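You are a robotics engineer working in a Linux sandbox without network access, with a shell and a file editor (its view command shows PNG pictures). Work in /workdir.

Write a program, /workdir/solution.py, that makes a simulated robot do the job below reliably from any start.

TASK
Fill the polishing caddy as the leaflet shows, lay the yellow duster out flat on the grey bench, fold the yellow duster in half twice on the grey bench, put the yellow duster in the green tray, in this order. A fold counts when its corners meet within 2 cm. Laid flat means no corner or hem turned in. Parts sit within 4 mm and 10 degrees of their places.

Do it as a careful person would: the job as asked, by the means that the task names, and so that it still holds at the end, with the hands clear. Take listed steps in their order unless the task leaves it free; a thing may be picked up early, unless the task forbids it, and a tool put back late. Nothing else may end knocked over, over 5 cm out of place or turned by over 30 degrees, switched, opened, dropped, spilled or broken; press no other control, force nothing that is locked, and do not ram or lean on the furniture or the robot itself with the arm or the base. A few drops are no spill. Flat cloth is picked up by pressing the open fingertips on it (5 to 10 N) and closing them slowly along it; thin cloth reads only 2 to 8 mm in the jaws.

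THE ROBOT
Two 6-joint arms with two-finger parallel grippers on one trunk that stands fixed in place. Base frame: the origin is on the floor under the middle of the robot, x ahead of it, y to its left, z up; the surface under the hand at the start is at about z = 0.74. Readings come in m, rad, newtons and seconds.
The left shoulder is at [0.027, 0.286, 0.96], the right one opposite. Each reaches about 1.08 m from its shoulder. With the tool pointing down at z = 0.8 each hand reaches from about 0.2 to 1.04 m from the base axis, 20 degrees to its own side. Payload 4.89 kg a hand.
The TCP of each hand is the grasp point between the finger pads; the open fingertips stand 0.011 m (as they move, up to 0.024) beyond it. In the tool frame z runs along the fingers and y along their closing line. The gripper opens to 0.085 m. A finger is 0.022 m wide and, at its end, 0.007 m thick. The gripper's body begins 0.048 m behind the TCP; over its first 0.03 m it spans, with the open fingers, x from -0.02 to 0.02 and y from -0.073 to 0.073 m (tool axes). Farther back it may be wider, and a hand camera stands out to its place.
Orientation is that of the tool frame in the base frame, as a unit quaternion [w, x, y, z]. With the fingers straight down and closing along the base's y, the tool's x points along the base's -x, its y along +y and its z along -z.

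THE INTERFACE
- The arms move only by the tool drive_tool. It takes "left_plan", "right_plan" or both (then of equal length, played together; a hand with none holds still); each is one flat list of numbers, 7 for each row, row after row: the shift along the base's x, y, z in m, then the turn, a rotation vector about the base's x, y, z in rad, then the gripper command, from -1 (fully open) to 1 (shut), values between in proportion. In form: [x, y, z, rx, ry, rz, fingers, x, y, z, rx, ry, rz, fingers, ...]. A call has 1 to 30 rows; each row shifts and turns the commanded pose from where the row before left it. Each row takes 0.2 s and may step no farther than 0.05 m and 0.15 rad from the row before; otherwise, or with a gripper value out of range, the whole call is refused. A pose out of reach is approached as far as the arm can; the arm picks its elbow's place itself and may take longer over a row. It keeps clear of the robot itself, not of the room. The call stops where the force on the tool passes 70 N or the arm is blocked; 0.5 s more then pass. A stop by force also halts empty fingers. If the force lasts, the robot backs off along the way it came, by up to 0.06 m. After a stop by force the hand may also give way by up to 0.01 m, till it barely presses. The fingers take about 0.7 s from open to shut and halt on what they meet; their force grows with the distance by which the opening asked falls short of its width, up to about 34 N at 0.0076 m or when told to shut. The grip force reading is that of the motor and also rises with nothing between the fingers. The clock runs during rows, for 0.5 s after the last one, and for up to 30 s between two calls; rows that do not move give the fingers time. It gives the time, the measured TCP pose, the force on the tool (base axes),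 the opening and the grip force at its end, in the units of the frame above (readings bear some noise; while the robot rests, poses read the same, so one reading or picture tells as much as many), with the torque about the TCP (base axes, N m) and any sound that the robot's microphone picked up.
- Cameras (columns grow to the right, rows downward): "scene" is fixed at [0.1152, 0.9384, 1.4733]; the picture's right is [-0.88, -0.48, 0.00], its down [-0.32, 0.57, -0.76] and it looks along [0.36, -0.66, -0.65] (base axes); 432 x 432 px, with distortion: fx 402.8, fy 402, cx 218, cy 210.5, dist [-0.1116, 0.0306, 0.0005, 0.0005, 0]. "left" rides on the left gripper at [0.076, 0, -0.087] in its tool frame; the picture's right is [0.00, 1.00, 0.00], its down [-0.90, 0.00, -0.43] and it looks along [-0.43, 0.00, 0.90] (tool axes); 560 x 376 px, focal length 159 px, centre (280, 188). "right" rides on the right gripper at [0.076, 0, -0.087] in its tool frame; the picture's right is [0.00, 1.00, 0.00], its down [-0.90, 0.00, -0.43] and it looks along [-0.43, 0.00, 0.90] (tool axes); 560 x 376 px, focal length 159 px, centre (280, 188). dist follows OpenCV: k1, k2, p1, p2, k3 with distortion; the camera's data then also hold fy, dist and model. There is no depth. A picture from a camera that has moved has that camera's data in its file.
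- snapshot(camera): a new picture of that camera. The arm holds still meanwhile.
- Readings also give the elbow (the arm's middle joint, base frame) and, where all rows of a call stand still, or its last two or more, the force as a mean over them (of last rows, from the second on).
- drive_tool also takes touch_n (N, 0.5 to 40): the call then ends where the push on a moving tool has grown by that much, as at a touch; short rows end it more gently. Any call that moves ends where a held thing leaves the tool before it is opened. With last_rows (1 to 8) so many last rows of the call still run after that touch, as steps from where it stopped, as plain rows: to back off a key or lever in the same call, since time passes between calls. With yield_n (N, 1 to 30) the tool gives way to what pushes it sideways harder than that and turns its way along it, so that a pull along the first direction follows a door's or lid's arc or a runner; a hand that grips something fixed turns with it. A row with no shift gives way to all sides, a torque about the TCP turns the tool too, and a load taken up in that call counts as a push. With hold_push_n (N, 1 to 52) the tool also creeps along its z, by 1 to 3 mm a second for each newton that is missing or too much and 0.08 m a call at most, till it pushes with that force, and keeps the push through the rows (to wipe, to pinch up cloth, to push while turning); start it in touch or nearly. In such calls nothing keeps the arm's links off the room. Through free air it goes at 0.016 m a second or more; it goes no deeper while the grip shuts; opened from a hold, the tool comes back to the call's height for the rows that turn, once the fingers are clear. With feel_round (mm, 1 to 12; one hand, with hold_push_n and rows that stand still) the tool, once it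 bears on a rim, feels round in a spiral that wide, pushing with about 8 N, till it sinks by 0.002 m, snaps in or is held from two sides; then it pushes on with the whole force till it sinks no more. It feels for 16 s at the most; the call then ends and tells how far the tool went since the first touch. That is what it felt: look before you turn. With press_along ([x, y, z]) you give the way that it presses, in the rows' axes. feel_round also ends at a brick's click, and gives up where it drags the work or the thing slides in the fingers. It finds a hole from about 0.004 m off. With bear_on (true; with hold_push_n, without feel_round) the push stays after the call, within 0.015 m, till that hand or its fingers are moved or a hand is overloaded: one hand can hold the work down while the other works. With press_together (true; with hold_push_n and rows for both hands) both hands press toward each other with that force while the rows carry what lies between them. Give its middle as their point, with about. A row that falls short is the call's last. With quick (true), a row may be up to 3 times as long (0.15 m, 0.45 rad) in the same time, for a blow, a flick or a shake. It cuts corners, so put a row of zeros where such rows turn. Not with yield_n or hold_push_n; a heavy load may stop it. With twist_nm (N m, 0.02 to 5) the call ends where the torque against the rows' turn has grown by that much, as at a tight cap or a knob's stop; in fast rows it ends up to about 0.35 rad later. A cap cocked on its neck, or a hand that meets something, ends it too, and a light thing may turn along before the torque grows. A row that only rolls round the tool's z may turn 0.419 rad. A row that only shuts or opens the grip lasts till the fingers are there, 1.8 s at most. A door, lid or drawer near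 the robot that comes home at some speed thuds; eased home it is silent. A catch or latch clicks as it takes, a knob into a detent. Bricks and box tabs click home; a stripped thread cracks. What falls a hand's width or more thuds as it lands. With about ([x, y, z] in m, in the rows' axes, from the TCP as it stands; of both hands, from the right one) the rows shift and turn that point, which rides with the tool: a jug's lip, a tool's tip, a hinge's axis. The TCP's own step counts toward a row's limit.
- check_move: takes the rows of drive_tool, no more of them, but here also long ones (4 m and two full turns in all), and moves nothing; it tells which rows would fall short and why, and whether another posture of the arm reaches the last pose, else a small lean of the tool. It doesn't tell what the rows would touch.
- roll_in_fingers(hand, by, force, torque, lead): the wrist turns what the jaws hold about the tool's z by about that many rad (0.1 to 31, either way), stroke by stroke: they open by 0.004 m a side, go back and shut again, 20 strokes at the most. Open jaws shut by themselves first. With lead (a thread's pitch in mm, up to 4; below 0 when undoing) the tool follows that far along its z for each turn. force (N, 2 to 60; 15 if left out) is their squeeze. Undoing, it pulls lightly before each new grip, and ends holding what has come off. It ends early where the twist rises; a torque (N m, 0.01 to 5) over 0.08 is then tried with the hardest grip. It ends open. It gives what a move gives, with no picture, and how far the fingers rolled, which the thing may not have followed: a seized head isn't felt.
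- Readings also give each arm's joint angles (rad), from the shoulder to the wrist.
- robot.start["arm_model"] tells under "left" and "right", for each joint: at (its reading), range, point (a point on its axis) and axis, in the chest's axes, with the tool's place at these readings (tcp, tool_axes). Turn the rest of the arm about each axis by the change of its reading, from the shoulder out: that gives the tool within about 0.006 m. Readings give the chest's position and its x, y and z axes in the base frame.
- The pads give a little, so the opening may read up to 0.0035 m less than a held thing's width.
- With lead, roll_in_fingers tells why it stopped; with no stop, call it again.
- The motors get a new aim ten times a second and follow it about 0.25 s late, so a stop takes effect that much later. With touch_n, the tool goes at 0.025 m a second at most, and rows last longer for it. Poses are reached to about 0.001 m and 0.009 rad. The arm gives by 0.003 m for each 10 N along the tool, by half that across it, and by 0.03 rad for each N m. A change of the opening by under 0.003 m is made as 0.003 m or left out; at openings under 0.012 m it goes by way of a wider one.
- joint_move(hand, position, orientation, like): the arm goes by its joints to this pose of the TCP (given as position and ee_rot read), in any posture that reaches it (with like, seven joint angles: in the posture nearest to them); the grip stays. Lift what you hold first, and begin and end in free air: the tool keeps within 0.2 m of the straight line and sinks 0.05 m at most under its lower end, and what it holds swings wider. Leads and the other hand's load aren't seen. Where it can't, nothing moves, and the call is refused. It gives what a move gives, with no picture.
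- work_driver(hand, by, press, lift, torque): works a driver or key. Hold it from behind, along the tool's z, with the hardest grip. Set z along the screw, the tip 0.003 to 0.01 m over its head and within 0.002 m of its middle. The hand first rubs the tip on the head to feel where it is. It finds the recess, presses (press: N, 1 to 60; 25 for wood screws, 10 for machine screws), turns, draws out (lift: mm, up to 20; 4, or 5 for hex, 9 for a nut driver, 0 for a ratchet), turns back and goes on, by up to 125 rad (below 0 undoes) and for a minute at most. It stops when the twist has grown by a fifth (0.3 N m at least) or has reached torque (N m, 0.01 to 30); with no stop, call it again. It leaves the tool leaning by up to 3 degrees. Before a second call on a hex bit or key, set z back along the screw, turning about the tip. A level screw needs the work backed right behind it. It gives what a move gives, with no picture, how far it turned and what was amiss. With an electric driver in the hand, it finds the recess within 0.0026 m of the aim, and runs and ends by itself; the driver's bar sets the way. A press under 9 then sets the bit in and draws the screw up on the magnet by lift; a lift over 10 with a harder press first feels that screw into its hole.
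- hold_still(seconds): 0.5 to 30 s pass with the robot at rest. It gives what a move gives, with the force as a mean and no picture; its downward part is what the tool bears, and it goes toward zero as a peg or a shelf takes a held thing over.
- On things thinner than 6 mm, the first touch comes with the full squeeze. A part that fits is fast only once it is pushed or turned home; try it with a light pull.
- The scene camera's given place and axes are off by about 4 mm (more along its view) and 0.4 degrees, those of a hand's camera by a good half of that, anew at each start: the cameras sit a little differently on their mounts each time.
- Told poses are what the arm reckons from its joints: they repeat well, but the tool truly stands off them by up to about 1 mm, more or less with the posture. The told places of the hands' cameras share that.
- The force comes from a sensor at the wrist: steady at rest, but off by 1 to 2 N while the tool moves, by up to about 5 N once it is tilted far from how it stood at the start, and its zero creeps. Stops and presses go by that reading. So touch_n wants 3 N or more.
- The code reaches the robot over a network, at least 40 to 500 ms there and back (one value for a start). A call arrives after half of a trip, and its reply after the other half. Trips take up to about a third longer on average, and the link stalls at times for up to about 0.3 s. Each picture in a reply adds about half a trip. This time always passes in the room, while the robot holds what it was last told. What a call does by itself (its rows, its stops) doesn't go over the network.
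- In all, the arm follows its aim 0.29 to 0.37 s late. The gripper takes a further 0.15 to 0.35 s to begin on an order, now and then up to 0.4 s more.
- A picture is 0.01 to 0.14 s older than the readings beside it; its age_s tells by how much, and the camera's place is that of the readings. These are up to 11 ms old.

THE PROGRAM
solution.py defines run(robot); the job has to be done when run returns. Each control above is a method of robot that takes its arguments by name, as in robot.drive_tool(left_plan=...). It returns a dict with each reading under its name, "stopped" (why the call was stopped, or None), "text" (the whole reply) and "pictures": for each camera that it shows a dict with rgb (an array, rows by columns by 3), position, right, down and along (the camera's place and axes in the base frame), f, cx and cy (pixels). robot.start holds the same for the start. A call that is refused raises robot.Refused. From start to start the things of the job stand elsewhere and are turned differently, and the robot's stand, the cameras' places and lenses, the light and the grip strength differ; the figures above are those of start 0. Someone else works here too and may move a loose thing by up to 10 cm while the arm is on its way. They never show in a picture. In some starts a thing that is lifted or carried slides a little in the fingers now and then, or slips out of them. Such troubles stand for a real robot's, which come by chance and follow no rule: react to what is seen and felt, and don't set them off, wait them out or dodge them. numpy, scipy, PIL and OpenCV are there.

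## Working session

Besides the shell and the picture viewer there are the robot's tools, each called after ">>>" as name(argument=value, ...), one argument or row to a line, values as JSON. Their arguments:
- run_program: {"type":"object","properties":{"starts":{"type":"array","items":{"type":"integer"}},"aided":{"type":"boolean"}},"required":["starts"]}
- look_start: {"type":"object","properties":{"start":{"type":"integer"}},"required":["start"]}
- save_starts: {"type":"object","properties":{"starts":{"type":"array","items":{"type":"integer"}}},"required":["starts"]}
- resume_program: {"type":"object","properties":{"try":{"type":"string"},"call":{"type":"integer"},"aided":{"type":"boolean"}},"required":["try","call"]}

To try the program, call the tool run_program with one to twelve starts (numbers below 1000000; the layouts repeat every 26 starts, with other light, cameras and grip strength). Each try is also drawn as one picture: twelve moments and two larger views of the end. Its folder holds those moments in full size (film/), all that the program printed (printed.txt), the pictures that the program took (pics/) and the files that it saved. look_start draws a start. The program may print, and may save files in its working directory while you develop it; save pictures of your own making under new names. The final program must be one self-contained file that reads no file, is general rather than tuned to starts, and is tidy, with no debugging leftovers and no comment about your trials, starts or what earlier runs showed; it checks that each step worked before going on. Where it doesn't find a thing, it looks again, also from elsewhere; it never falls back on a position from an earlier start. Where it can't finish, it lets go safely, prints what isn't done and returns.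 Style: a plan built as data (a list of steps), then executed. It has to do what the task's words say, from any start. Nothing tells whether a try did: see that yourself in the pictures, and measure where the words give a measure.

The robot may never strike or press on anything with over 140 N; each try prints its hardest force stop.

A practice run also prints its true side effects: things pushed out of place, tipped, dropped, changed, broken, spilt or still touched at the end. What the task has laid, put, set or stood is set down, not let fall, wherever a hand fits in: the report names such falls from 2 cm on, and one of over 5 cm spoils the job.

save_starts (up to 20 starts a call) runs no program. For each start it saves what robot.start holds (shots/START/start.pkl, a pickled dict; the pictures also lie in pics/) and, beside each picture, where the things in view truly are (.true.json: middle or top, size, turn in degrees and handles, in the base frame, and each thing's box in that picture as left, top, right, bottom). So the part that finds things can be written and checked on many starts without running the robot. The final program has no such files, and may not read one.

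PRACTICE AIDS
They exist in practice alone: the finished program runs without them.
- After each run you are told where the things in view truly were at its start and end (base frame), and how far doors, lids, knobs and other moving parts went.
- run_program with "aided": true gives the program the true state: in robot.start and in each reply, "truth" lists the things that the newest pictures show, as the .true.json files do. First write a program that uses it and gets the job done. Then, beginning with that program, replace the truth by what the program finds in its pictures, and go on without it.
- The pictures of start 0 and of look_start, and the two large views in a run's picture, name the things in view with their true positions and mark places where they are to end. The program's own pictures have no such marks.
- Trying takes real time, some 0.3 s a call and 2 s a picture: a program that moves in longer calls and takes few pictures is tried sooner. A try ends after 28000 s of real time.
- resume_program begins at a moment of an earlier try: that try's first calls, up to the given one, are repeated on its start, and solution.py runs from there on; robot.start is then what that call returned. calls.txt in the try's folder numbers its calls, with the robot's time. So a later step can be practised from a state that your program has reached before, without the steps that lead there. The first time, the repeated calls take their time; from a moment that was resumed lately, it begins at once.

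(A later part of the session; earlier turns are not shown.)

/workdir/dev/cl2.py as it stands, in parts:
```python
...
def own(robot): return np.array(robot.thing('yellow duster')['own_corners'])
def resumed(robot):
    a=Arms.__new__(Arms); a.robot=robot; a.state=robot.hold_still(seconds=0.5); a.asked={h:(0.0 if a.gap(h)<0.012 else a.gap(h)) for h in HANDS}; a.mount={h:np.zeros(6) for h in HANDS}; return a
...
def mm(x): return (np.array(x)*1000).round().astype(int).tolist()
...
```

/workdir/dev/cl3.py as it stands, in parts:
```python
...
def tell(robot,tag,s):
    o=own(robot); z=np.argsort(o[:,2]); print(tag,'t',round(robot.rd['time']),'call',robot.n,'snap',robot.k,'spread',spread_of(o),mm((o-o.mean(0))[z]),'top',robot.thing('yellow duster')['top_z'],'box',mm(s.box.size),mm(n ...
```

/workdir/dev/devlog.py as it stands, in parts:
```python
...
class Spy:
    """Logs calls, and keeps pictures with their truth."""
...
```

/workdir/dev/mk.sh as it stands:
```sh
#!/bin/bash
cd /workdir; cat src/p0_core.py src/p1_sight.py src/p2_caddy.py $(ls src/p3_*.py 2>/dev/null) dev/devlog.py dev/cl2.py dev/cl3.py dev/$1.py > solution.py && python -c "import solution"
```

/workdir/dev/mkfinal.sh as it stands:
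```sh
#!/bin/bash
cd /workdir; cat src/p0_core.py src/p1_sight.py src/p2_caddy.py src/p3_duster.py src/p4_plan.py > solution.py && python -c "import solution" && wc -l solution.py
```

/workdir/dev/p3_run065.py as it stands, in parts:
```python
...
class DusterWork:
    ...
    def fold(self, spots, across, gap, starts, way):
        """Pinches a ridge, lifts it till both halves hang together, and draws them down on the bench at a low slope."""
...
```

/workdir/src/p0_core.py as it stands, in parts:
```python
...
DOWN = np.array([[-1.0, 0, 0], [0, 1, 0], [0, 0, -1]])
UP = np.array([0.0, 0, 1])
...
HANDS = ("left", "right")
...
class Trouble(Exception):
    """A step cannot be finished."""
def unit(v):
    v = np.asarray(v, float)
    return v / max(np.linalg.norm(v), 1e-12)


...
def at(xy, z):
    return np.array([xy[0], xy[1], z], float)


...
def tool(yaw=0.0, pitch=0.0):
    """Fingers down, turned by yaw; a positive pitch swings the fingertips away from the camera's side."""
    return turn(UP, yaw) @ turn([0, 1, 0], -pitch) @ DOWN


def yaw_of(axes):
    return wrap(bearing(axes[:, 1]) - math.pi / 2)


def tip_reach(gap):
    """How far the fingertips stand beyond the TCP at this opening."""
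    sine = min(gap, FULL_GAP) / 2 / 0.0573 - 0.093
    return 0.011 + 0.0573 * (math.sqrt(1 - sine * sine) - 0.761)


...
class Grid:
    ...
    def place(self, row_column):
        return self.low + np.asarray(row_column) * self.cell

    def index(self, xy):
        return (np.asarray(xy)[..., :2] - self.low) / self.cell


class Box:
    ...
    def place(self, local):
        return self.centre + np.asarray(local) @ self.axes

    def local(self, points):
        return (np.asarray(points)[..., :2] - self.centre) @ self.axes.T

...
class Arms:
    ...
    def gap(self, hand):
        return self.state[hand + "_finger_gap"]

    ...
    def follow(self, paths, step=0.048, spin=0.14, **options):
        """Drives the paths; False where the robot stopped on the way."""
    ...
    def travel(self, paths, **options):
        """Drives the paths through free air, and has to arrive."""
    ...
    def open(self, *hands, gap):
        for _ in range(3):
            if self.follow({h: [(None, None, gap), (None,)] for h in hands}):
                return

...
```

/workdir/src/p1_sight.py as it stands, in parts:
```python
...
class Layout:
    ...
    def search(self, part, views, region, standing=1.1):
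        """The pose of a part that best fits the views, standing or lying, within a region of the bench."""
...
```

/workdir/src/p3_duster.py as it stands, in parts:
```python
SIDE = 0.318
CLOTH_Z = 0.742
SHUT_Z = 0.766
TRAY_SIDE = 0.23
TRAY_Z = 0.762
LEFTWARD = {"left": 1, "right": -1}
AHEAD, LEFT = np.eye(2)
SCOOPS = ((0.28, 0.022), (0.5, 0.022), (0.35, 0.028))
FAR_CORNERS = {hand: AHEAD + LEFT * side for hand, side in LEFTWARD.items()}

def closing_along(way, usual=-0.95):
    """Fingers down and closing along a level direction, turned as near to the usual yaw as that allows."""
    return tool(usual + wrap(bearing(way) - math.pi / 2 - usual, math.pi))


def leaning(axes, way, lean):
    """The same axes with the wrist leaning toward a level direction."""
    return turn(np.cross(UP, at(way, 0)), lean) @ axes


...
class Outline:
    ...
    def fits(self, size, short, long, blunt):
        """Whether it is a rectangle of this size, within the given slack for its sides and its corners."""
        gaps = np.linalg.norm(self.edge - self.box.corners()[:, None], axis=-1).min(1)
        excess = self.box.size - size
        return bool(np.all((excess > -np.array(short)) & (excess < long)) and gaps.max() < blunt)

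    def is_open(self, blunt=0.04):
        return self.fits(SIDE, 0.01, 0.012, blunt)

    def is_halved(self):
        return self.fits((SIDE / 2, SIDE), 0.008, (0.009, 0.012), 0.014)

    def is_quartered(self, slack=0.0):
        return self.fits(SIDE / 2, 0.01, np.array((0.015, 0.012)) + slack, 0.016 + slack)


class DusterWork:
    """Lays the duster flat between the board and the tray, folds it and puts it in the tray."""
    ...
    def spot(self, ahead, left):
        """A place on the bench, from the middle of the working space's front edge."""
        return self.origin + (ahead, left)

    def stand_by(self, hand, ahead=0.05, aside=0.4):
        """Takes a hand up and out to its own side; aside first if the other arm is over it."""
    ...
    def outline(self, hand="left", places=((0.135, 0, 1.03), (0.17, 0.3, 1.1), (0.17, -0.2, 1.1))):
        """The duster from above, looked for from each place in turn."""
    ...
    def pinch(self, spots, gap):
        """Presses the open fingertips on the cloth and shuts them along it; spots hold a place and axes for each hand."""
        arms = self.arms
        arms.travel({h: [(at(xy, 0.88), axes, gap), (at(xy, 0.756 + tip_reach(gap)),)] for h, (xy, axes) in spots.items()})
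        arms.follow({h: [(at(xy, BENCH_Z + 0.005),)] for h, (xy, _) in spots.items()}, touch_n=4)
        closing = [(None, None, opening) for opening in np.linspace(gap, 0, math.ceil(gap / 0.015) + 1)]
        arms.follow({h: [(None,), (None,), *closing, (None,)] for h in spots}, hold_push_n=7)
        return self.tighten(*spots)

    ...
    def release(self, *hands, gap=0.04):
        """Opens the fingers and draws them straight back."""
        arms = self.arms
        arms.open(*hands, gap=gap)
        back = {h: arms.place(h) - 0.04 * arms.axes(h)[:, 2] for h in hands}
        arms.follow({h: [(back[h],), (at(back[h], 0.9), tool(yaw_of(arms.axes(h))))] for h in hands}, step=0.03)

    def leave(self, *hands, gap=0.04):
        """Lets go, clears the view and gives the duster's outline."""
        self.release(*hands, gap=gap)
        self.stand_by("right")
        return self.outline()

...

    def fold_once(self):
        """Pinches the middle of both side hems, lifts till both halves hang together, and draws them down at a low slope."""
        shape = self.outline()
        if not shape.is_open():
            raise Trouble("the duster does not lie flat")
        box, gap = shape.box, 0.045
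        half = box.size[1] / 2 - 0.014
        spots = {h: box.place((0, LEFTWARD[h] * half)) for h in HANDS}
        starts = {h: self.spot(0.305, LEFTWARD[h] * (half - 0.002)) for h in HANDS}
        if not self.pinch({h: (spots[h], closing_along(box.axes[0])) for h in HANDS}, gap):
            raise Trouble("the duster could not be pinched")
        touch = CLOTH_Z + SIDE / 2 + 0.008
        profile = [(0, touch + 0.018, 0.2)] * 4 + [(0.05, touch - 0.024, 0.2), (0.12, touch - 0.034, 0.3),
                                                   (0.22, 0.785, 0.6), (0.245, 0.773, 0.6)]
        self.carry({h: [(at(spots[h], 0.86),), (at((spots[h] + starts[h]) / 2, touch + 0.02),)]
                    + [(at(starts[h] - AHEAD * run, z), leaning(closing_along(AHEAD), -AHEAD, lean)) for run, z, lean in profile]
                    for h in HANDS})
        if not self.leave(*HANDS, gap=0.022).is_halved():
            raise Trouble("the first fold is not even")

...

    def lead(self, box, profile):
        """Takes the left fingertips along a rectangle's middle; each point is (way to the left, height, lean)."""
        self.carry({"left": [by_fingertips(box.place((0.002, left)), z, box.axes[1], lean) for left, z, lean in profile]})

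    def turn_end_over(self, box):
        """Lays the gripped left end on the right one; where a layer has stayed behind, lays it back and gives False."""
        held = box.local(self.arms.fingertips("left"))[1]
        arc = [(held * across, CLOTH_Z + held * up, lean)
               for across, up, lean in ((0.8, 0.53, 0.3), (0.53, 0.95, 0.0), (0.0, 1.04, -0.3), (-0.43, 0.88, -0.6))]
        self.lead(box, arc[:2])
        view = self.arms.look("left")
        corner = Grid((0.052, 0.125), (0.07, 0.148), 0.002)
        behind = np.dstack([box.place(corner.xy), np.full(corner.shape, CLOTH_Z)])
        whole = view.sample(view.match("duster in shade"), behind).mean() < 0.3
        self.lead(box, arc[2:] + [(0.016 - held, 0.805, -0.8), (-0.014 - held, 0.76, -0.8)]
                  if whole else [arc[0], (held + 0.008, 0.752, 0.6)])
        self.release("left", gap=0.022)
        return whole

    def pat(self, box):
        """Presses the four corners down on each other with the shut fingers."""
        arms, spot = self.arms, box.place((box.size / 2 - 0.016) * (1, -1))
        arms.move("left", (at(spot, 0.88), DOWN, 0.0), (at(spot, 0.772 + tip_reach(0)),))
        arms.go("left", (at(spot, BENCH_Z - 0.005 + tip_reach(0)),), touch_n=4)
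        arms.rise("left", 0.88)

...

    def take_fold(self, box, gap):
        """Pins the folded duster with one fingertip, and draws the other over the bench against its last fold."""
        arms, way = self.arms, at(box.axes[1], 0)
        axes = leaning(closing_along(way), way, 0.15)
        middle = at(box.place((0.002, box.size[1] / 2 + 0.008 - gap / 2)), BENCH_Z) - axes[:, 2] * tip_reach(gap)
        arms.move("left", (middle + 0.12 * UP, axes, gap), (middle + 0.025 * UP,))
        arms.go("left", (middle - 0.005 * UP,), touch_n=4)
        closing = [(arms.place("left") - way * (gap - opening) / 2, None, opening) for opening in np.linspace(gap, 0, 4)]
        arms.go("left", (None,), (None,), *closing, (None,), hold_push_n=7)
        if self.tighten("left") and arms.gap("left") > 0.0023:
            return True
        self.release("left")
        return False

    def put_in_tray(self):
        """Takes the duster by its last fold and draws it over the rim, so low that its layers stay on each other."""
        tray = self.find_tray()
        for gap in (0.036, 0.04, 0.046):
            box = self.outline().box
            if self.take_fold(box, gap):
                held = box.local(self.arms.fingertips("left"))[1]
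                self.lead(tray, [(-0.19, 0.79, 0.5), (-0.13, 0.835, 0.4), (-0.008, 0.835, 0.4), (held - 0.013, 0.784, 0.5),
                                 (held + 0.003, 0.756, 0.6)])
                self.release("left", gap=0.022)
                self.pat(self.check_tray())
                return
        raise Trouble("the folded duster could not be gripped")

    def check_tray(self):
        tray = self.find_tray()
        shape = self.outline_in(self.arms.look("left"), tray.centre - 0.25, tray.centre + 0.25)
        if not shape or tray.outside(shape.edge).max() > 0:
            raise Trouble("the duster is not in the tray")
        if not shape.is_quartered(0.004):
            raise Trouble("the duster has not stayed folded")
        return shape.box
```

View /workdir/view/a.png

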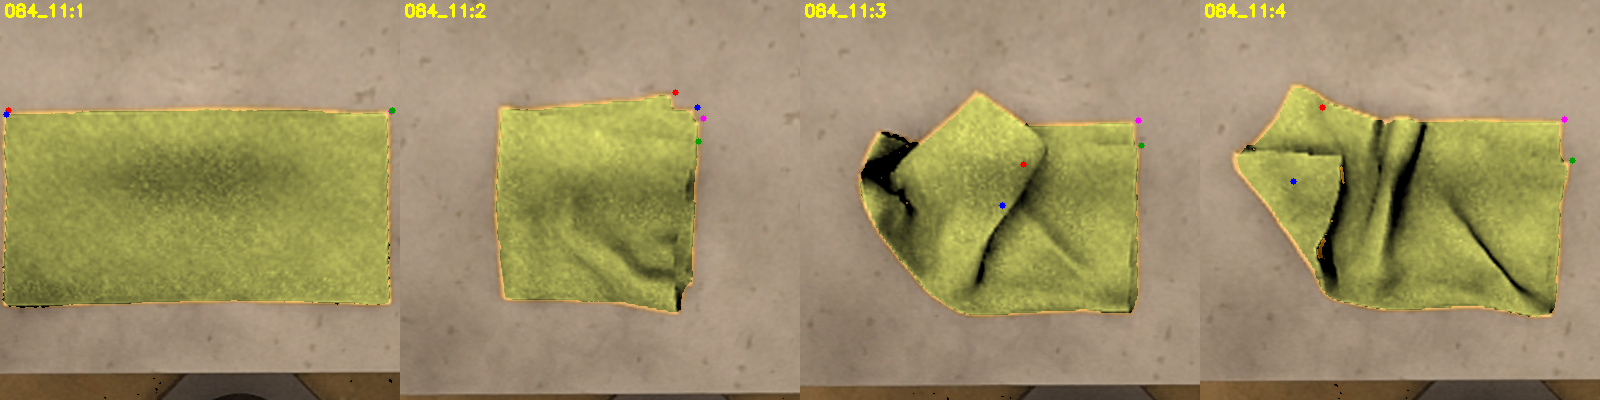

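```bash
cd /workdir && for d in runs/079_start11 runs/080_start11 runs/081_start11 runs/07[2-7]_start11; do echo "== $d"; cut -c1-330 $d/printed.txt | head -16; done; grep -l "^far dy\|^both dy" runs/*/printed.txt | while read f; do echo "== $f"; cut -c1-200 $f | head -8; done
```

```text
== runs/079_start11
begin xy 318 3d 318 shift [-1, 316] [[1, 157, -2], [-2, 159, -2], [0, -159, -2], [0, -157, 5]] tcp [3, -1, -287] top 0.75 gap 0.0851
[581, 99] [161, 318]
(0.15, 0.15) ['right hand would fall short: row 12, 13 (row 12: the arm would meet the other arm; short by 0.104 m and 0.227 rad; another posture of the arm reaches the last pose)', 'right hand would fall short: row 3, 11, 12, 13, 14 (row 3: the arm would meet the other arm; short by 0.032 m and 0.0 rad; no clear posture reaches
(0.25, 0.25) ['ok', 'right hand would fall short: row 13, 14 (row 13: joint 3 at its end (1 is at the shoulder); short by 0.071 m and 0.157 rad; no clear posture reaches the last pose from here)', 'right hand would fall short: row 13, 14 (row 13: joint 3 at its end (1 is at the shoulder); short by 0.054 m and 0.122 rad; no clear
(0.35, 0.35) ['ok', 'right hand would fall short: row 13, 14 (row 13: joint 3 at its end (1 is at the shoulder); short by 0.056 m and 0.122 rad; no clear posture reaches the last pose from here)', 'right hand would fall short: row 13, 14 (row 13: joint 3 at its end (1 is at the shoulder); short by 0.04 m and 0.087 rad; no clear 
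(0.45, 0.45) ['ok', 'right hand would fall short: row 13, 14 (row 13: joint 3 at its end (1 is at the shoulder); short by 0.041 m and 0.087 rad; no clear posture reaches the last pose from here)', 'right hand would fall short: row 13, 14 (row 13: joint 3 at its end (1 is at the shoulder); short by 0.027 m and 0.07 rad; no clear 
(0.55, 0.55) ['ok', 'right hand would fall short: row 13, 14 (row 13: joint 3 at its end (1 is at the shoulder); short by 0.027 m and 0.07 rad; no clear posture reaches the last pose from here; it does with the tool turned by [0.314, -0.192, 0.367] rad about the base axes)', 'right hand would fall short: row 13, 14 (row 13: join
(0.3, 0.55) ['ok', 'right hand would fall short: row 13, 14 (row 13: joint 3 at its end (1 is at the shoulder); short by 0.027 m and 0.07 rad; no clear posture reaches the last pose from here; it does with the tool turned by [0.314, -0.192, 0.367] rad about the base axes)', 'right hand would fall short: row 13, 14 (row 13: joint
use (0.3, 0.3)
touch [[644, 99, 745], [519, 98, 744]]
[0.0068, 0.0068]
[0.004, 0.0068]
hang xy 43 3d 54 shift [-17, 11] [[10, 0, 11], [-28, 11, -21], [8, 2, 0], [8, -13, 11]] tcp [0, -2, -159] top 0.913 gap 0.004
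down xy 59 3d 59 shift [-15, -5] [[14, 17, -2], [-30, -22, -2], [7, -2, -2], [8, 6, 5]] tcp [3, -146, -32] top 0.772 gap 0.004
[[661, 212, 901], [501, 212, 900]]
end xy 59 3d 59 shift [-15, -5] [[14, 17, -2], [-30, -22, -2], [7, -2, -2], [8, 6, 5]] tcp [-5, -52, -287] top 0.764 gap 0.0851
== runs/080_start11
-- 0.03 0.005 0.1 [581, 98] [161, 318] [3, -2, 0] [0, -2, -7]
gap (0.0015, 0.0015)
held 0.134 [[60, 40, -50], [71, 66, -113]] 0.0015
-- 0.036 0.005 0.15 [581, 98] [160, 319] [-1, -2, 2] [0, -2, -7]
gap (0.0015, 0.0015)
held 0.128 [[64, 35, -27], [69, 71, -114]] 0.0015
-- 0.024 0.004 0.08 [581, 97] [161, 316] [1, -1, 2] [0, -2, -7]
gap (0.0015, 0.0015)
held 0.138 [[65, 33, -31], [74, 63, -114]] 0.0015
-- 0.03 0.005 0.04 [581, 99] [159, 319] [-1, -1, 2] [0, -3, -7]
gap (0.0015, 0.0015)
held 0.134 [[59, 39, -33], [75, 70, -115]] 0.0015
-- 0.03 0.005 0.1 [581, 102] [158, 319] [-2, 1, 1] [-1, -3, -6]
gap (0.0015, 0.0015)
held 0.135 [[66, 32, -26], [72, 67, -114]] 0.0015
-- 0.03 0.005 0.2 [579, 105] [157, 320] [-3, 2, 1] [0, -3, -6]
== runs/081_start11
-- 0.4 0.045 [[(12, 0, 0.4)]] box [161, 318] left corners [[661, 253, 741], [658, 255, 741]]
z 738
  snap 2 [0.2, 2.0, 3.4]
  gap 0.0044
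  mid 3 118 [[651, 191, 858], [646, 194, 856]]
-- 0.2 0.06 [[(5, 0, 0.2)], [(15, 14, 0.3)], [(28, 8, 0.6)]] box [157, 318] left corners [[658, 262, 741], [656, 263, 741]]
z 738
  snap 5 [-0.3, 2.3, 3.8]
  snap 6 [0.8, -0.3, 0.7]
  snap 7 [0.7, 0.3, 0.5]
  gap 0.002
  mid 8 98 [[620, 217, 839], [658, 262, 741]]
-- 0.4 0.06 [[(7, 0, 0.4)], [(17, 12, 0.5)], [(28, 6, 0.7)]] box [158, 321] left corners [[629, 259, 745], [662, 269, 741]]
z 738
  snap 10 [0.5, 3.2, 3.5]
  snap 11 [0.3, 0.6, -0.2]
== runs/072_start11
-- 0.3 0.085 [583, 13] [161, 166]
0.0 [[0, 0, 0], [0, 0, 0], [0, 0, 0], [0, 0, 0]] 0.761
-0.012 [[0, 0, 0], [0, 0, -1], [0, 0, 0], [0, 0, 0]] 0.764
-0.024 [[2, -5, 0], [1, -6, -2], [2, -5, 0], [1, -5, 0]] 0.769
-- 0.55 0.06 [584, 5] [162, 164]
0.0 [[0, 0, 0], [0, 0, 0], [0, 0, 0], [0, 0, 0]] 0.763
-0.012 [[0, 0, 0], [0, 0, 0], [0, 0, 0], [0, 0, 0]] 0.767
-0.024 [[1, -6, 0], [1, -6, -1], [1, -6, 0], [1, -6, 0]] 0.769
-- 0.9 0.045 [583, -2] [162, 167]
0.0 [[0, 0, 0], [0, 0, 0], [0, 0, 0], [0, 0, 0]] 0.763
-0.012 [[0, 0, 0], [0, 0, 0], [0, 0, 0], [0, 0, 0]] 0.765
-0.024 [[1, -4, 0], [0, -4, -1], [0, -4, 0], [0, -4, 0]] 0.77
shut xy 10 3d 17 shift [2, 0] [[2, -5, 1], [1, 5, 9], [-1, 0, -7], [-1, 1, -2]] tcp [81, -140, -26] top 0.788 gap 0.002
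tight xy 13 3d 19 shift [2, 1] [[2, -6, 0], [1, 7, 9], [-1, -1, -8], [-1, 0, -3]] tcp [81, -139, -40] top 0.799 gap 0.002
led xy 18 3d 20 shift [3, 3] [[1, -8, 0], [3, 10, 9], [-1, -2, -7], [-1, -1, -2]] tcp [73, -131, -62] top 0.817 gap 0.002
led xy 19 3d 19 shift [-1, 1] [[0, -9, 2], [-1, 10, 3], [0, 0, -5], [0, 0, 0]] tcp [83, -102, -96] top 0.866 gap 0.002
== runs/073_start11
begin xy 9 3d 18 shift [2, -2] [[1, -6, -1], [1, 4, 10], [-2, 1, -8], [-1, 2, -3]] tcp [5, -159, -282] top 0.761 gap 0.0847
V 0 0.06 -0.008 True 0.0 [582, 13] [161, 166]
touch [584, 58, 743] [0.0, 0.2, 3.1] [-0.03, 0.02, -0.02]
shut xy 13 3d 19 shift [4, 1] [[2, -6, 0], [1, 7, 9], [-2, -1, -8], [-2, 0, -3]] tcp [80, -97, -18] top 0.77 gap 0.0055
tight xy 13 3d 17 shift [3, 1] [[2, -6, 1], [1, 7, 8], [-1, -1, -7], [-1, 0, -2]] tcp [81, -98, -26] top 0.778 gap 0.0053
held 0.015252554142080854
led xy 12 3d 15 shift [3, 3] [[1, -5, 1], [2, 7, 5], [-1, -2, -6], [-1, -1, -1]] tcp [72, -97, -67] top 0.816 gap 0.0053
led xy 6 3d 11 shift [3, -4] [[1, -3, -2], [1, 0, 7], [-2, 2, -3], [-2, 2, -1]] tcp [74, -37, -116] top 0.866 gap 0.0053
led xy 13 3d 16 shift [3, 3] [[0, -5, 1], [3, 8, 6], [-1, -2, -6], [-2, -1, -1]] tcp [74, -74, -39] top 0.792 gap 0.0053
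down xy 13 3d 16 shift [3, 2] [[0, -5, 1], [3, 8, 6], [-1, -1, -6], [-2, 0, -1]] tcp [74, -75, -22] top 0.778 gap 0.0053
opened xy 13 3d 15 shift [3, 2] [[0, -6, 1], [3, 7, 6], [-2, -1, -6], [-2, -1, -1]] tcp [74, -100, -20] top 0.776 gap 0.0607
end xy 12 3d 15 shift [3, 2] [[1, -5, 1], [3, 7, 6], [-1, -1, -6], [-2, 0, -1]] tcp [2, -56, -250] top 0.777 gap 0.0607
== runs/074_start11
begin xy 9 3d 18 shift [2, -2] [[1, -6, -1], [1, 4, 10], [-2, 1, -8], [-1, 2, -3]] tcp [5, -159, -282] top 0.761 gap 0.0847
V 0 0.045 0.006 0.1 [582, 13] [161, 166]
touch [583, 79, 742] [0.7, -0.1, 2.1] [0.01, 0.08, -0.02]
shut xy 9 3d 17 shift [2, -1] [[2, -5, 0], [0, 4, 10], [-1, 0, -7], [-1, 1, -3]] tcp [82, -117, -20] top 0.776 gap 0.004
tight xy 14 3d 20 shift [-3, -1] [[2, -6, -1], [-5, 6, 10], [2, 0, -8], [2, 1, -3]] tcp [76, -120, -30] top 0.785 gap 0.0029
held 0.0437151648863866
led xy 14 3d 19 shift [-3, 1] [[0, -7, 0], [-3, 7, 10], [1, -1, -7], [2, 0, -2]] tcp [51, -134, -63] top 0.813 gap 0.0029
led xy 12 3d 16 shift [-5, 1] [[-2, -5, 5], [-4, 7, 4], [3, 0, -8], [2, 0, -1]] tcp [59, -101, -97] top 0.85 gap 0.0029
led xy 15 3d 20 shift [-4, 3] [[-2, -6, 2], [-2, 9, 7], [2, -2, -9], [2, -1, -2]] tcp [52, -153, -23] top 0.78 gap 0.0029
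end xy 16 3d 19 shift [-4, 3] [[-2, -7, 2], [-2, 9, 7], [2, -2, -8], [2, -2, -2]] tcp [-18, -96, -247] top 0.766 gap 0.022
== runs/075_start11
begin xy 9 3d 18 shift [2, -2] [[1, -6, -1], [1, 4, 10], [-2, 1, -8], [-1, 2, -3]] tcp [5, -159, -282] top 0.761 gap 0.0847
V 1 0.034 0.006 0.15 [582, 13] [161, 166]
touch [583, 84, 743] [0.2, 0.2, 2.3] [0.02, 0.03, -0.02]
shut xy 12 3d 19 shift [0, 0] [[2, -6, -1], [-1, 6, 10], [0, 0, -8], [0, 0, -3]] tcp [73, -130, -18] top 0.768 gap 0.0035
tight xy 12 3d 19 shift [0, 1] [[1, -6, -1], [-1, 6, 10], [0, -1, -8], [0, 0, -3]] tcp [74, -131, -30] top 0.776 gap 0.0035
held 0.05440154402994739
led xy 12 3d 18 shift [0, 0] [[0, -6, 0], [-1, 6, 10], [0, 0, -7], [0, 0, -2]] tcp [57, -135, -64] top 0.805 gap 0.0035
led xy 14 3d 14 shift [-5, 0] [[0, -6, 2], [-5, 7, 4], [3, 1, -6], [2, 0, -1]] tcp [70, -90, -107] top 0.849 gap 0.0035
led xy 16 3d 19 shift [-4, 2] [[0, -7, 2], [-4, 8, 8], [3, -1, -7], [2, -2, -1]] tcp [64, -153, -24] top 0.771 gap 0.0033
end xy 15 3d 18 shift [-4, 2] [[0, -6, 2], [-4, 8, 7], [3, 0, -7], [2, -1, -2]] tcp [-7, -83, -248] top 0.763 gap 0.0224
== runs/076_start11
begin xy 9 3d 18 shift [2, -2] [[1, -6, -1], [1, 4, 10], [-2, 1, -8], [-1, 2, -3]] tcp [5, -159, -282] top 0.761 gap 0.0847
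V 0 0.05 -0.002 0.0 [582, 13] [161, 166]
touch [582, 68, 743] [0.0, 0.4, 3.2] [-0.03, 0.07, -0.03]
shut xy 14 3d 19 shift [2, 1] [[3, -7, 0], [0, 7, 10], [-1, -1, -7], [0, 0, -2]] tcp [82, -114, -19] top 0.77 gap 0.0033
tight xy 20 3d 22 shift [2, 3] [[2, -8, 0], [1, 12, 10], [-1, -2, -7], [-1, -1, -2]] tcp [82, -117, -31] top 0.783 gap 0.0033
held 0.030629693840251784
up xy 48 3d 64 shift [13, -40] [[7, -18, -4], [5, -22, 28], [-10, 24, -14], [-4, 17, -9]] tcp [75, 1, -156] top 0.914 gap 0.0033
led xy 21 3d 30 shift [-2, 4] [[0, -9, -4], [-1, 13, 17], [2, 2, -8], [0, -6, -4]] tcp [81, -65, -134] top 0.887 gap 0.0033
led xy 29 3d 29 shift [-2, 13] [[1, -8, 2], [-3, 21, 4], [2, -6, -6], [0, -6, 0]] tcp [81, -123, -68] top 0.821 gap 0.0033
led xy 31 3d 32 shift [-2, 14] [[1, -9, 2], [-2, 22, 5], [2, -7, -7], [1, -7, -1]] tcp [81, -145, -24] top 0.791 gap 0.0033
end xy 31 3d 31 shift [-2, 13] [[1, -9, 3], [-2, 22, 5], [2, -6, -6], [1, -6, 0]] tcp [8, -98, -248] top 0.783 gap 0.022
[659, 445] 0.027 [161, 179]
pat xy 31 3d 31 shift [-2, 13] [[0, -9, 1], [-3, 22, 4], [2, -6, -6], [0, -7, -1]] tcp [8, -97, -250] top 0.783 gap 0.0851
== runs/077_start11
begin xy 9 3d 18 shift [2, -2] [[1, -6, -1], [1, 4, 10], [-2, 1, -8], [-1, 2, -3]] tcp [5, -159, -282] top 0.761 gap 0.0847
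V 1 0.04 0.002 0.08 [582, 13] [161, 166]
touch [581, 77, 742] [0.7, 0.4, 2.2] [-0.05, 0.08, -0.03]
shut xy 10 3d 18 shift [2, -1] [[2, -6, 0], [1, 4, 10], [-1, -1, -7], [-1, 2, -3]] tcp [86, -120, -19] top 0.768 gap 0.0033
tight xy 12 3d 18 shift [2, -1] [[2, -6, 0], [1, 6, 10], [-1, 0, -7], [-1, 1, -2]] tcp [87, -121, -30] top 0.776 gap 0.0029
held 0.045376201980487585
up xy 49 3d 53 shift [2, -34] [[2, -13, -4], [-1, -22, 14], [-7, 27, -6], [5, 7, -2]] tcp [67, -5, -163] top 0.923 gap 0.0029
led xy 28 3d 28 shift [-10, -13] [[-2, -11, -1], [-7, -2, 3], [7, 15, -4], [4, -2, 2]] tcp [74, -52, -134] top 0.897 gap 0.0029
led xy 16 3d 19 shift [-11, -4] [[-3, -8, 3], [-8, 5, 5], [7, 5, -7], [4, -1, 0]] tcp [73, -125, -73] top 0.822 gap 0.0029
led xy 14 3d 19 shift [-10, -1] [[-3, -7, 5], [-7, 6, 5], [6, 3, -9], [4, -3, -2]] tcp [71, -148, -23] top 0.776 gap 0.0029
end xy 15 3d 20 shift [-10, -1] [[-3, -7, 4], [-7, 7, 5], [6, 3, -9], [4, -2, -2]] tcp [1, -85, -246] top 0.764 gap 0.022
[657, 462] -0.064 [167, 171]
pat xy 14 3d 19 shift [-10, -1] [[-3, -7, 4], [-6, 7, 4], [7, 3, -8], [4, -2, -1]] tcp [0, -85, -247] top 0.764 gap 0.0851
== runs/020_start1/printed.txt
0.075 7 2 True
[[-0.03, -0.02, -0.01], [0.05, -0.11, 0.03]]
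both dy [0.0, 0.0, 0.0, 0.0] dx [0.0, 0.0, 0.0, 0.0] [0.0, 0.0]
hang [176.0, 176.0, 176.0, 176.0] [637.0, 639.0, 635.0, 635.0] [0.0, 0.0]
== runs/021_start1/printed.txt
0.075 7 2 False
[[-0.06, 0.01, 0.0]]
far dy [0.0, 0.0, 0.0, 0.0] dx [0.0, 0.0, 0.0, 0.0] [0.0753, 0.0753]
[[0.01, -0.09, 0.04]]
near dy [-9.0, 1.0, 2.0, -8.0] dx [-30.0, -38.0, -36.0, -28.0] [0.0753, 0.0047]
hang [186.0, 186.0, 187.0, 187.0] [494.0, 580.0, 577.0, 497.0] [0.0, 0.0043]
== runs/022_start1/printed.txt
0.075 12 10 True
[[-0.02, -0.02, -0.02], [0.07, -0.11, 0.04]]
both dy [-14.0, 16.0, 13.0, -9.0] dx [-14.0, -25.0, -28.0, -17.0] [0.0016, 0.0039]
hang [130.0, 130.0, 130.0, 129.0] [623.0, 612.0, 604.0, 604.0] [0.0016, 0.0039]
== runs/023_start1/printed.txt
0.062 10 8 False
[[0.0, -0.02, 0.0]]
far dy [0.0, 0.0, 0.0, 0.0] dx [0.0, 0.0, 0.0, 0.0] [0.0624, 0.0624]
[[-0.13, -0.02, 0.01]]
near dy [-3.0, 3.0, 3.0, -2.0] dx [-20.0, -21.0, -21.0, -17.0] [0.0624, 0.0082]
hang [182.0, 183.0, 183.0, 183.0] [587.0, 561.0, 557.0, 588.0] [0.0, 0.0031]
```

```bash
cd /workdir && python - <<'EOF'
import glob,re,ast,numpy as np
for f in sorted(glob.glob('runs/0[78][28]_*/log.txt')+glob.glob('runs/065_*/log.txt')):
    L=open(f).read().split('\n'); box=None; out=[]
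    for l in L:
        if l.startswith('   < outline box'): box=re.search(r'\] [-0-9.]+ (\[.*?\]) share.*gaps (\[.*?\])',l).groups()
        if l.startswith('   = fold_once'):
            o=np.array(ast.literal_eval(l[l.index('[['):]))
            s=[]
            for side in (1,-1):
                c=o[o[:,1]*side>0]
                if len(c)==2:
                    c=c[np.argsort(c[:,2])]; s.append((int(c[0,0]-c[1,0]),int(c[0,1]-c[1,1]),int(c[1,2]-c[0,2])))
            out.append(f"{s} {(np.array(eval(box[0]))*1000).round().astype(int).tolist()}")
        if l.startswith('   = fold_again') and '065' in f:
            out.append('AGAIN '+re.search(r'\[[0-9, ]+\]',l).group(0)+' '+l.split()[3]+' '+str(box))
    if out: print(f[5:16],' | '.join(out))
EOF
```

```text
065_start32 [(-1, 2, 1), (-1, 3, 1)] [162, 320] | AGAIN [6, 6, 7, 20, 20, 23] 0.25 ('[0.1629, 0.1745]', '[14, 19, 32, 5]') | [(0, 3, 10), (-2, -3, 0)] [161, 323] | AGAIN [11, 14, 19, 27, 28, 34] 0.767 ('[0.1781, 0.1671]', '[8, 19, 22, 4]')
065_start35 [(-3, -4, 8), (-2, -3, 1)] [162, 323] | AGAIN [5, 10, 10, 11, 14, 17] 0.768 ('[0.1601, 0.167]', '[7, 19, 4, 7]') | [(-2, -2, 2), (-2, -6, 9)] [163, 323] | AGAIN [6, 11, 13, 13, 14, 15] 0.767 ('[0.1583, 0.1673]', '[6, 14, 9, 5]')
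065_start37 [(-1, -2, 5), (-1, -7, 1)] [161, 319] | AGAIN [2, 9, 10, 10, 11, 11] 0.767 ('[0.1593, 0.1647]', '[6, 16, 7, 7]')
065_start39 [(-1, -3, 2), (-2, -4, 1)] [161, 320] | AGAIN [3, 5, 5, 9, 9, 10] 0.756 ('[0.163, 0.1641]', '[4, 5, 4, 7]')
065_start41 [(-3, 1, 1), (-2, 5, 2)] [160, 318] | AGAIN [5, 16, 16, 26, 28, 41] 0.778 ('[0.1658, 0.1636]', '[9, 10, 12, 20]')
065_start45 [(-2, -1, 1), (-3, -2, 2)] [161, 320] | AGAIN [3, 7, 8, 9, 16, 17] 0.766 ('[0.1605, 0.1614]', '[5, 14, 5, 5]')
065_start48 [(-3, -3, 2), (-1, -2, 1)] [161, 321] | AGAIN [3, 8, 8, 9, 17, 17] 0.767 ('[0.1637, 0.1602]', '[8, 15, 4, 9]')
065_start49 [(-2, 1, 6), (-2, 4, 2)] [164, 320] | AGAIN [5, 27, 32, 41, 41, 43] 0.777 ('[0.1581, 0.1672]', '[4, 19, 10, 10]')
065_start51 [(-1, 3, 3), (-1, 4, 6)] [164, 319] | AGAIN [20, 116, 121, 128, 133, 147] 0.29 ('[0.2048, 0.1893]', '[10, 43, 25, 50]')
078_start27 [(-1, -2, 1), (0, -3, 2)] [162, 318] | [(-3, 0, 1), (-2, -1, 1)] [161, 317]
078_start29 [(-1, 9, 0), (-3, 4, 2)] [163, 321]
078_start30 [(1, 4, 10), (-1, 3, 1)] [161, 321]
078_start31 [(-2, -2, 4), (-1, -4, 7)] [161, 321]
078_start33 [(-1, 5, 10), (-3, 4, 2)] [162, 322]
078_start34 [(-3, -2, 2), (-1, -5, 1)] [160, 320]
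078_start36 [(0, -3, 2), (-3, -3, 13)] [161, 320] | [(-17, -20, 7), (-1, -5, 8)] [159, 322]
078_start40 [(-1, -2, 3), (-2, -5, 0)] [162, 322]
078_start44 [(-2, -3, 1), (-1, -2, 1)] [161, 320] | [(-2, -3, 2), (-4, -4, 6)] [160, 322] | [(-3, -2, 1), (-1, -3, 6)] [162, 319]
082_start29 [(-2, 3, 1), (-1, 4, 1)] [162, 321]
082_start52 [(2, 13, 1), (-3, 1, 5)] [162, 322] | [(-1, 5, 1), (0, 2, 1)] [161, 322]
082_start53 [(-1, -3, 1), (0, -6, 11)] [160, 322]
082_start54 [(-3, 0, 2), (-1, -2, 4)] [160, 320] | [(-4, -2, 2), (-1, -2, 4)] [162, 324]
082_start56 [(3, 5, 4), (-1, 3, 2)] [161, 321] | [(-1, -5, 1), (-1, -4, 2)] [162, 322]
082_start57 [(-2, 0, 2), (-3, 0, 2)] [162, 319] | [(-1, 3, 1), (38, -34, 0)] [161, 324]
082_start58 [(-2, 3, 1), (-2, 2, 2)] [162, 320] | [(-1, 4, 1), (-1, 1, 2)] [161, 320] | [(-2, 4, 1), (-2, 1, 2)] [161, 320] | [(-2, 4, 1), (-1, 3, 2)] [160, 321]
082_start59 [(-2, -3, 2), (-3, -2, 3)] [161, 322]
082_start60 [(-4, 0, 2), (-2, -2, 2)] [160, 320]
082_start61 [(-2, -3, 2), (-1, -2, 2)] [161, 324]
082_start62 [(14, 16, 2), (-1, 1, 2)] [160, 320]
```

```bash
cd /workdir && cp src/p3_duster.py dev/p3_run082.py && python - <<'EOF'
s=open('src/p3_duster.py').read()
a=s.index("        arms.travel({h: [(at(xy, 0.88), axes, gap), (at(xy, 0.756 + tip_reach(gap)),)]")
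b=s.index("        closing = [(None, None, opening) for opening in np.linspace(gap, 0, math.ceil")
s=s[:a]+'''        arms.travel({h: [(at(xy, z) - axes[:, 2] * tip_reach(gap), axes, gap) for z in (0.86, 0.757)]
                     for h, (xy, axes) in spots.items()})
        arms.follow({h: [(arms.place(h) - 0.03 * UP,)] for h in spots}, touch_n=4)
'''+s[b:]
s=s.replace('''        arms.follow({h: [(back[h],), (at(back[h], 0.9), tool(yaw_of(arms.axes(h))))] for h in hands}, step=0.03)
''','''        apart = {h: 0.04 * unit(back[h] - np.mean(list(back.values()), axis=0)) for h in hands}
        arms.follow({h: [(back[h],), (at(back[h] + apart[h], 0.9), tool(yaw_of(arms.axes(h))))] for h in hands}, step=0.03)
''')
a=s.index("    def fold_once(self):"); b=s.index("    def lead(self, box, profile):")
s=s[:a]+'''    def fold(self, spots, gap, splay, start, way, lean):
        """Pinches a ridge at both ends, lifts it till both halves hang together, and draws them down at a low slope."""
        arms = self.arms

        def splayed(along):
            return {h: leaning(closing_along((along[1], -along[0])), along * LEFTWARD[h], splay) for h in HANDS}

        axes = splayed(unit(spots["left"] - spots["right"]))
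        if not self.pinch({h: (spots[h], axes[h]) for h in HANDS}, gap):
            raise Trouble("the duster could not be pinched")
        along, span = np.abs(way[::-1]), np.linalg.norm(arms.place("left") - arms.place("right")) - 0.004
        starts, axes = {h: start + along * LEFTWARD[h] * span / 2 for h in HANDS}, splayed(along)
        touch = CLOTH_Z + SIDE / 2 + 0.02 - 0.27 * gap
        profile = [(0, touch + 0.018, 0.2)] * 4 + [(0.05, touch - 0.024, 0.2), (0.12, touch - 0.034, 0.3),
                                                   (0.22, 0.785, lean), (0.245, 0.773, lean)]
        self.carry({h: [(at(arms.place(h), 0.86),), (at((arms.place(h)[:2] + starts[h]) / 2, touch + 0.02),)]
                    + [(at(starts[h] + way * run, z), leaning(axes[h], way, tilt)) for run, z, tilt in profile]
                    for h in HANDS})
        return self.leave(*HANDS, gap=0.022)

    def fold_once(self):
        """Folds between the side hems, so that the lower layer stands out a little at the far edge."""
        shape = self.outline()
        if not shape.is_open():
            raise Trouble("the duster does not lie flat")
        box = shape.box
        spots = {h: box.place((LEDGE / 2 + 0.001, LEFTWARD[h] * (box.size[1] / 2 - 0.014))) for h in HANDS}
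        if not self.fold(spots, 0.045, 0.0, self.spot(0.305, 0), -AHEAD, 0.6).is_halved():
            raise Trouble("the first fold is not even")

    def fold_again(self):
        """Folds between the first fold and the far edge, where the fingertips bear on the lower layer's ledge."""
        shape = self.outline()
        if not shape.is_halved():
            raise Trouble("the first fold has not held")
        box = shape.box
        middle = box.local(shape.edge)[np.abs(box.local(shape.edge)[:, 1]) < 0.03, 0]
        spots = {"left": box.place((middle.max() - 0.012, -0.003)), "right": box.place((middle.min() + 0.018, -0.003))}
        if not self.fold(spots, 0.055, 0.3, self.spot(0.14, -0.165), LEFT, 0.4).is_quartered():
            raise Trouble("the second fold is not even")

'''+s[b:]
a=s.index("    def turn_end_over(self, box):"); b=s.index("    def take_fold(self, box, gap):")
s=s[:a]+s[b:]
s=s.replace("                self.pat(self.check_tray())\n","                self.check_tray()\n").replace("        return shape.box\n","")
s=s.replace("SCOOPS = ((0.28, 0.022), (0.5, 0.022), (0.35, 0.028))\n","").replace("TRAY_SIDE = 0.23\n","LEDGE = 0.009\nTRAY_SIDE = 0.23\n")
s=s.replace("return self.fits((SIDE / 2, SIDE), 0.008, (0.009, 0.012), 0.014)","return self.fits(((SIDE + LEDGE) / 2, SIDE), 0.008, (0.009, 0.012), 0.014)")
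open('src/p3_duster.py','w').write(s)
EOF
cat > dev/exp42.py <<'EOF'
def why(a,paths):
    rows=a.rows(paths,step=0.25,spin=0.6)
    try: t=a.robot.check_move(**{h+"_plan":sum(r,[]) for h,r in rows.items()})['text']
    except Exception as e: return str(e)[:200]
    return 'ok' if 'short' not in t else t[:130].replace('\n',' ')
def run(robot):
    robot=Spy(robot); a=resumed(robot); d=DusterWork(a,None)
    d.origin=np.array([0.445,0.097]); d.stand_by('right'); d.outline()
    for splay,lean in ((0.3,0.4),(0.3,0.3),(0.4,0.4)):
      for o in ((0.445,0.097),(0.445,0.295),(0.395,0.295),(0.395,0.095)):
        o=np.array(o); P={}
        for h in HANDS:
            ax=leaning(tool(0),AHEAD*LEFTWARD[h],splay); c=o+(0.14+0.072*LEFTWARD[h],0)
            P[h]=[(at(c+(0.005*LEFTWARD[h],0),0.88),ax),(at(c,0.765),),(at(c+(0,-0.165),0.925),leaning(ax,LEFT,0.2)),(at(c+(0,-0.045),0.87),leaning(ax,LEFT,0.3)),(at(c+(0,0.08),0.773),leaning(ax,LEFT,lean)),(at(c+(0.012*LEFTWARD[h],0.096),0.81),),(at(c+(0.052*LEFTWARD[h],0.096),0.9),DOWN)]
        print(splay,lean,o,why(a,P))
    carry=d.carry
    def c2(paths):
        robot.snapshot(camera='left'); print('pinched',mm(own(robot)-o0),[a.gap(h) for h in HANDS]); carry(paths)
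    d.carry=c2; o0=own(robot)
    try: d.fold_again()
    except Trouble as t: print(t)
    tell(robot,'B2',d.outline())
EOF
bash dev/mk.sh exp42
```

```text
(no output)
```

>>> resume_program(
  try="041_start11",
  call=210,
  aided=true,
)

```text
start 11: the program ran to its end; ended at 493 s after 33 calls; force stops 0; side effects: none; picture: runs/085_start11/film.png
truly, at the start (base frame, m): green wax tin middle [0.564, -0.113, 0.767], turned 115.0 degrees; steel wool roll middle [0.527, -0.213, 0.773], turned -90.0 degrees; red touch-up pot middle [0.505, -0.281, 0.769], turned 140.0 degrees; cream touch-up pot middle [0.5, -0.404, 0.756], turned -1.0 degrees; blue polish bottle middle [0.635, -0.171, 0.797], turned -71.0 degrees; orange oil bottle middle [0.572, -0.361, 0.795], turned 58.0 degrees; round dusting brush middle [0.61, -0.31, 0.801], turned -90.0 degrees; yellow duster middle [0.645, 0.101, 0.762], its own corners [[0.706, 0.128, 0.744], [0.728, 0.044, 0.742], [0.65, 0.128, 0.789], [0.571, 0.176, 0.746]], 20% lying open; grey bench top [0.845, 0.1, 0.74], turned -90.0 degrees; duster tray top [0.655, 0.464, 0.744], turned -92.0 degrees; caddy board middle [0.655, -0.23, 0.751], turned -90.0 degrees; polishing caddy middle [0.74, -0.23, 0.761], turned -90.0 degrees
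truly, at the end (base frame, m): green wax tin middle [0.564, -0.113, 0.767], turned 115.0 degrees; steel wool roll middle [0.527, -0.213, 0.773], turned -90.0 degrees; red touch-up pot middle [0.505, -0.281, 0.769], turned 140.0 degrees; cream touch-up pot middle [0.5, -0.404, 0.756], turned -1.0 degrees; blue polish bottle middle [0.635, -0.171, 0.797], turned -71.0 degrees; orange oil bottle middle [0.572, -0.361, 0.795], turned 58.0 degrees; round dusting brush middle [0.61, -0.31, 0.801], turned -90.0 degrees; yellow duster middle [0.586, 0.104, 0.745], its own corners [[0.664, 0.047, 0.743], [0.648, 0.024, 0.741], [0.663, 0.023, 0.741], [0.664, 0.027, 0.749]], 26% lying open; grey bench top [0.845, 0.1, 0.74], turned -90.0 degrees; duster tray top [0.655, 0.464, 0.744], turned -92.0 degrees; caddy board middle [0.655, -0.23, 0.751], turned -90.0 degrees; polishing caddy middle [0.74, -0.23, 0.761], turned -90.0 degrees; caddy leaflet middle [0.986, 0.111, 0.873], turned -104.0 degrees
0.3 0.4 [0.445 0.097] ok
0.3 0.4 [0.445 0.295] right hand would fall short: row 7, 8, 9 (row 7: joint 3 at its end (1 is at the shoulder); short by 0.049 m and 0.017 rad; anothe
0.3 0.4 [0.395 0.295] right hand would fall short: row 7, 8, 9 (row 7: joint 3 at its end (1 is at the shoulder); short by 0.026 m and 0.017 rad; anothe
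0.3 0.4 [0.395 0.095] ok
0.3 0.3 [0.445 0.097] ok
0.3 0.3 [0.445 0.295] right hand would fall short: row 7, 8, 9 (row 7: joint 3 at its end (1 is at the shoulder); short by 0.027 m and 0.0 rad; another 
0.3 0.3 [0.395 0.295] right hand would fall short: row 8 (row 8: joint 3 at its end (1 is at the shoulder); short by 0.04 m and 0.0 rad; another posture
0.3 0.3 [0.395 0.095] ok
0.4 0.4 [0.445 0.097] ok
0.4 0.4 [0.445 0.295] right hand would fall short: row 7, 8, 9 (row 7: joint 3 at its end (1 is at the shoulder); short by 0.031 m and 0.017 rad; anothe
0.4 0.4 [0.395 0.295] right hand would fall short: row 7, 8, 9 (row 7: joint 3 at its end (1 is at the shoulder); short by 0.011 m and 0.017 rad; anothe
0.4 0.4 [0.395 0.095] ok
pinched [[-2, -35, 0], [-13, -22, 1], [-3, 19, 0], [-3, 20, 0]] [0.0044, 0.002]
B2 t 493 call 33 snap 5 spread 28 [[-12, -6, -3], [3, -7, -3], [4, 17, -1], [4, -3, 5]] top 0.763 box [160, 166] [5, 10, 2, 7]
```

```bash
cd /workdir && cat dev/run_cloth.py | head -40; cat dev/run_full.py | tail -14; python - <<'EOF'
s=open('src/p3_duster.py').read()
s=s.replace("def fold(self, spots, gap, splay, start, way, lean):","def fold(self, spots, gap, splay, start, way, end, lean):")
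s=s.replace("(0.22, 0.785, lean), (0.245, 0.773, lean)]","(end - 0.025, 0.785, lean), (end, 0.773, lean)]")
s=s.replace("self.spot(0.305, 0), -AHEAD, 0.6)","self.spot(0.305, 0), -AHEAD, 0.245, 0.6)")
s=s.replace('''box.place((middle.max() - 0.012, -0.003)), "right": box.place((middle.min() + 0.018, -0.003))}''','''box.place((middle.max() - 0.013, -0.005)), "right": box.place((middle.min() + 0.018, -0.005))}''')
s=s.replace("self.fold(spots, 0.055, 0.3, self.spot(0.14, -0.165), LEFT, 0.4)","self.fold(spots, 0.06, 0.35, self.spot(0.115, -0.168), LEFT, 0.225, 0.3)")
open('src/p3_duster.py','w').write(s)
EOF
```

```text
def traced(robot,obj,names):
    for n in names:
        def w(f,n=n):
            def g(*a,**k):
                robot.note('>',n)
                try: r=f(*a,**k)
                except Trouble as t: robot.note('!!',n,t); raise
                if isinstance(r,Outline):
                    robot.note('<',n,'box',r.box.centre,round(r.box.yaw,3),r.box.size,'share',round(r.share,3),'gaps',mm(np.linalg.norm(r.edge - r.box.corners()[:, None], axis=-1).min(1)),'hem',bool(r.far_hem()))
                elif n=='find_tray':
                    t=robot.thing('green tray'); robot.note('<',n,r.centre,round(math.degrees(r.yaw),1),'true',t and (t['centre'],(t['yaw']+45)%90-45))
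                elif r is not None: robot.note('<',n,r,*([robot.rd[h+'_finger_gap'] for h in HANDS] if n=='pinch' else []))
                return r
            g.__name__=n; return g
        setattr(obj,n,w(getattr(obj,n)))
def brief(robot,tag):
    d=robot.thing('yellow duster')
    if d:
        o=np.array(d['own_corners']); D=sorted(round(1000*np.linalg.norm(o[i]-o[j])) for i in range(4) for j in range(i))
        print(tag,'t',round(robot.rd['time']),D[:2] if D[2]>200 and D[0]<200 else D[-1] if D[-1]<200 else D[:4]); robot.note('=',tag,d['lies_open'],d['top_z'],D,mm(o-o.mean(0)))
TR=['find_tray','slide_tray','outline','outline_in','pinch','let_go','hanging_length','trail','take_tip','spread','uncover_hem','shake_out','is_flat','fold_once','fold_again','scoop','put_in_tray','check_tray']
def run(robot):
    robot=Spy(robot); a=Arms(robot); c=CaddyWork(a); d=DusterWork(a,c.layout)
    traced(robot,d,TR)
    fm=find_mount
    def fm2(*x):
        r=fm(*x); robot.note('mount',r[0],r[1].centre,r[2]); return r
    globals()['find_mount']=fm2
    robot.cloth=False; c.find_caddy(); robot.cloth=True
    try:
        d.make_room(); d.lay_flat(); brief(robot,'flat')
        for f in (d.fold_once,d.fold_again,d.put_in_tray,d.return_tray):
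            try: f()
            except Trouble as t: print('TROUBLE',t); d.let_go()
            brief(robot,getattr(f,'__name__',''))
    except Trouble as t: print('TROUBLE',t)
    robot.note('origin',d.origin)
BRIEF=('smooth_corners','fold_once','fold_again','put_in_tray','check_tray')
def brief(robot,tag):
    d=robot.thing('yellow duster')
    if d:
        o=np.array(d['own_corners']); D=sorted(round(1000*np.linalg.norm(o[i]-o[j])) for i in range(4) for j in range(i))
        print(tag,'t',round(robot.rd['time']),D[:2] if D[2]>200 and D[0]<200 else D[-1] if D[-1]<200 else D[:4]); robot.note('=',tag,d['lies_open'],d['top_z'],D,mm(o-o.mean(0)))
_run=run
def run(robot):
    robot=Spy(robot); robot.cloth=False
    traced(robot,CaddyWork,['advance','shift','examine','take','insert','is_seated','let_go','check'])
    traced(robot,DusterWork,['find_space','find_tray','slide_tray','outline','outline_in','pinch','let_go','hanging_length','trail','take_tips','take_ends','spread','shake_out','is_sharp','stroke','stretch','lay_flat','smooth_corners','fold_once','fold_again','scoop','take_fold','pat','turn_end_over','put_in_tray','check_tray'])
    try: _run(robot)
    except RuntimeError as e: print('CAP',e)
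    print('end t',round(robot.rd['time']),'real',round(_time.time()-robot.t0))
```

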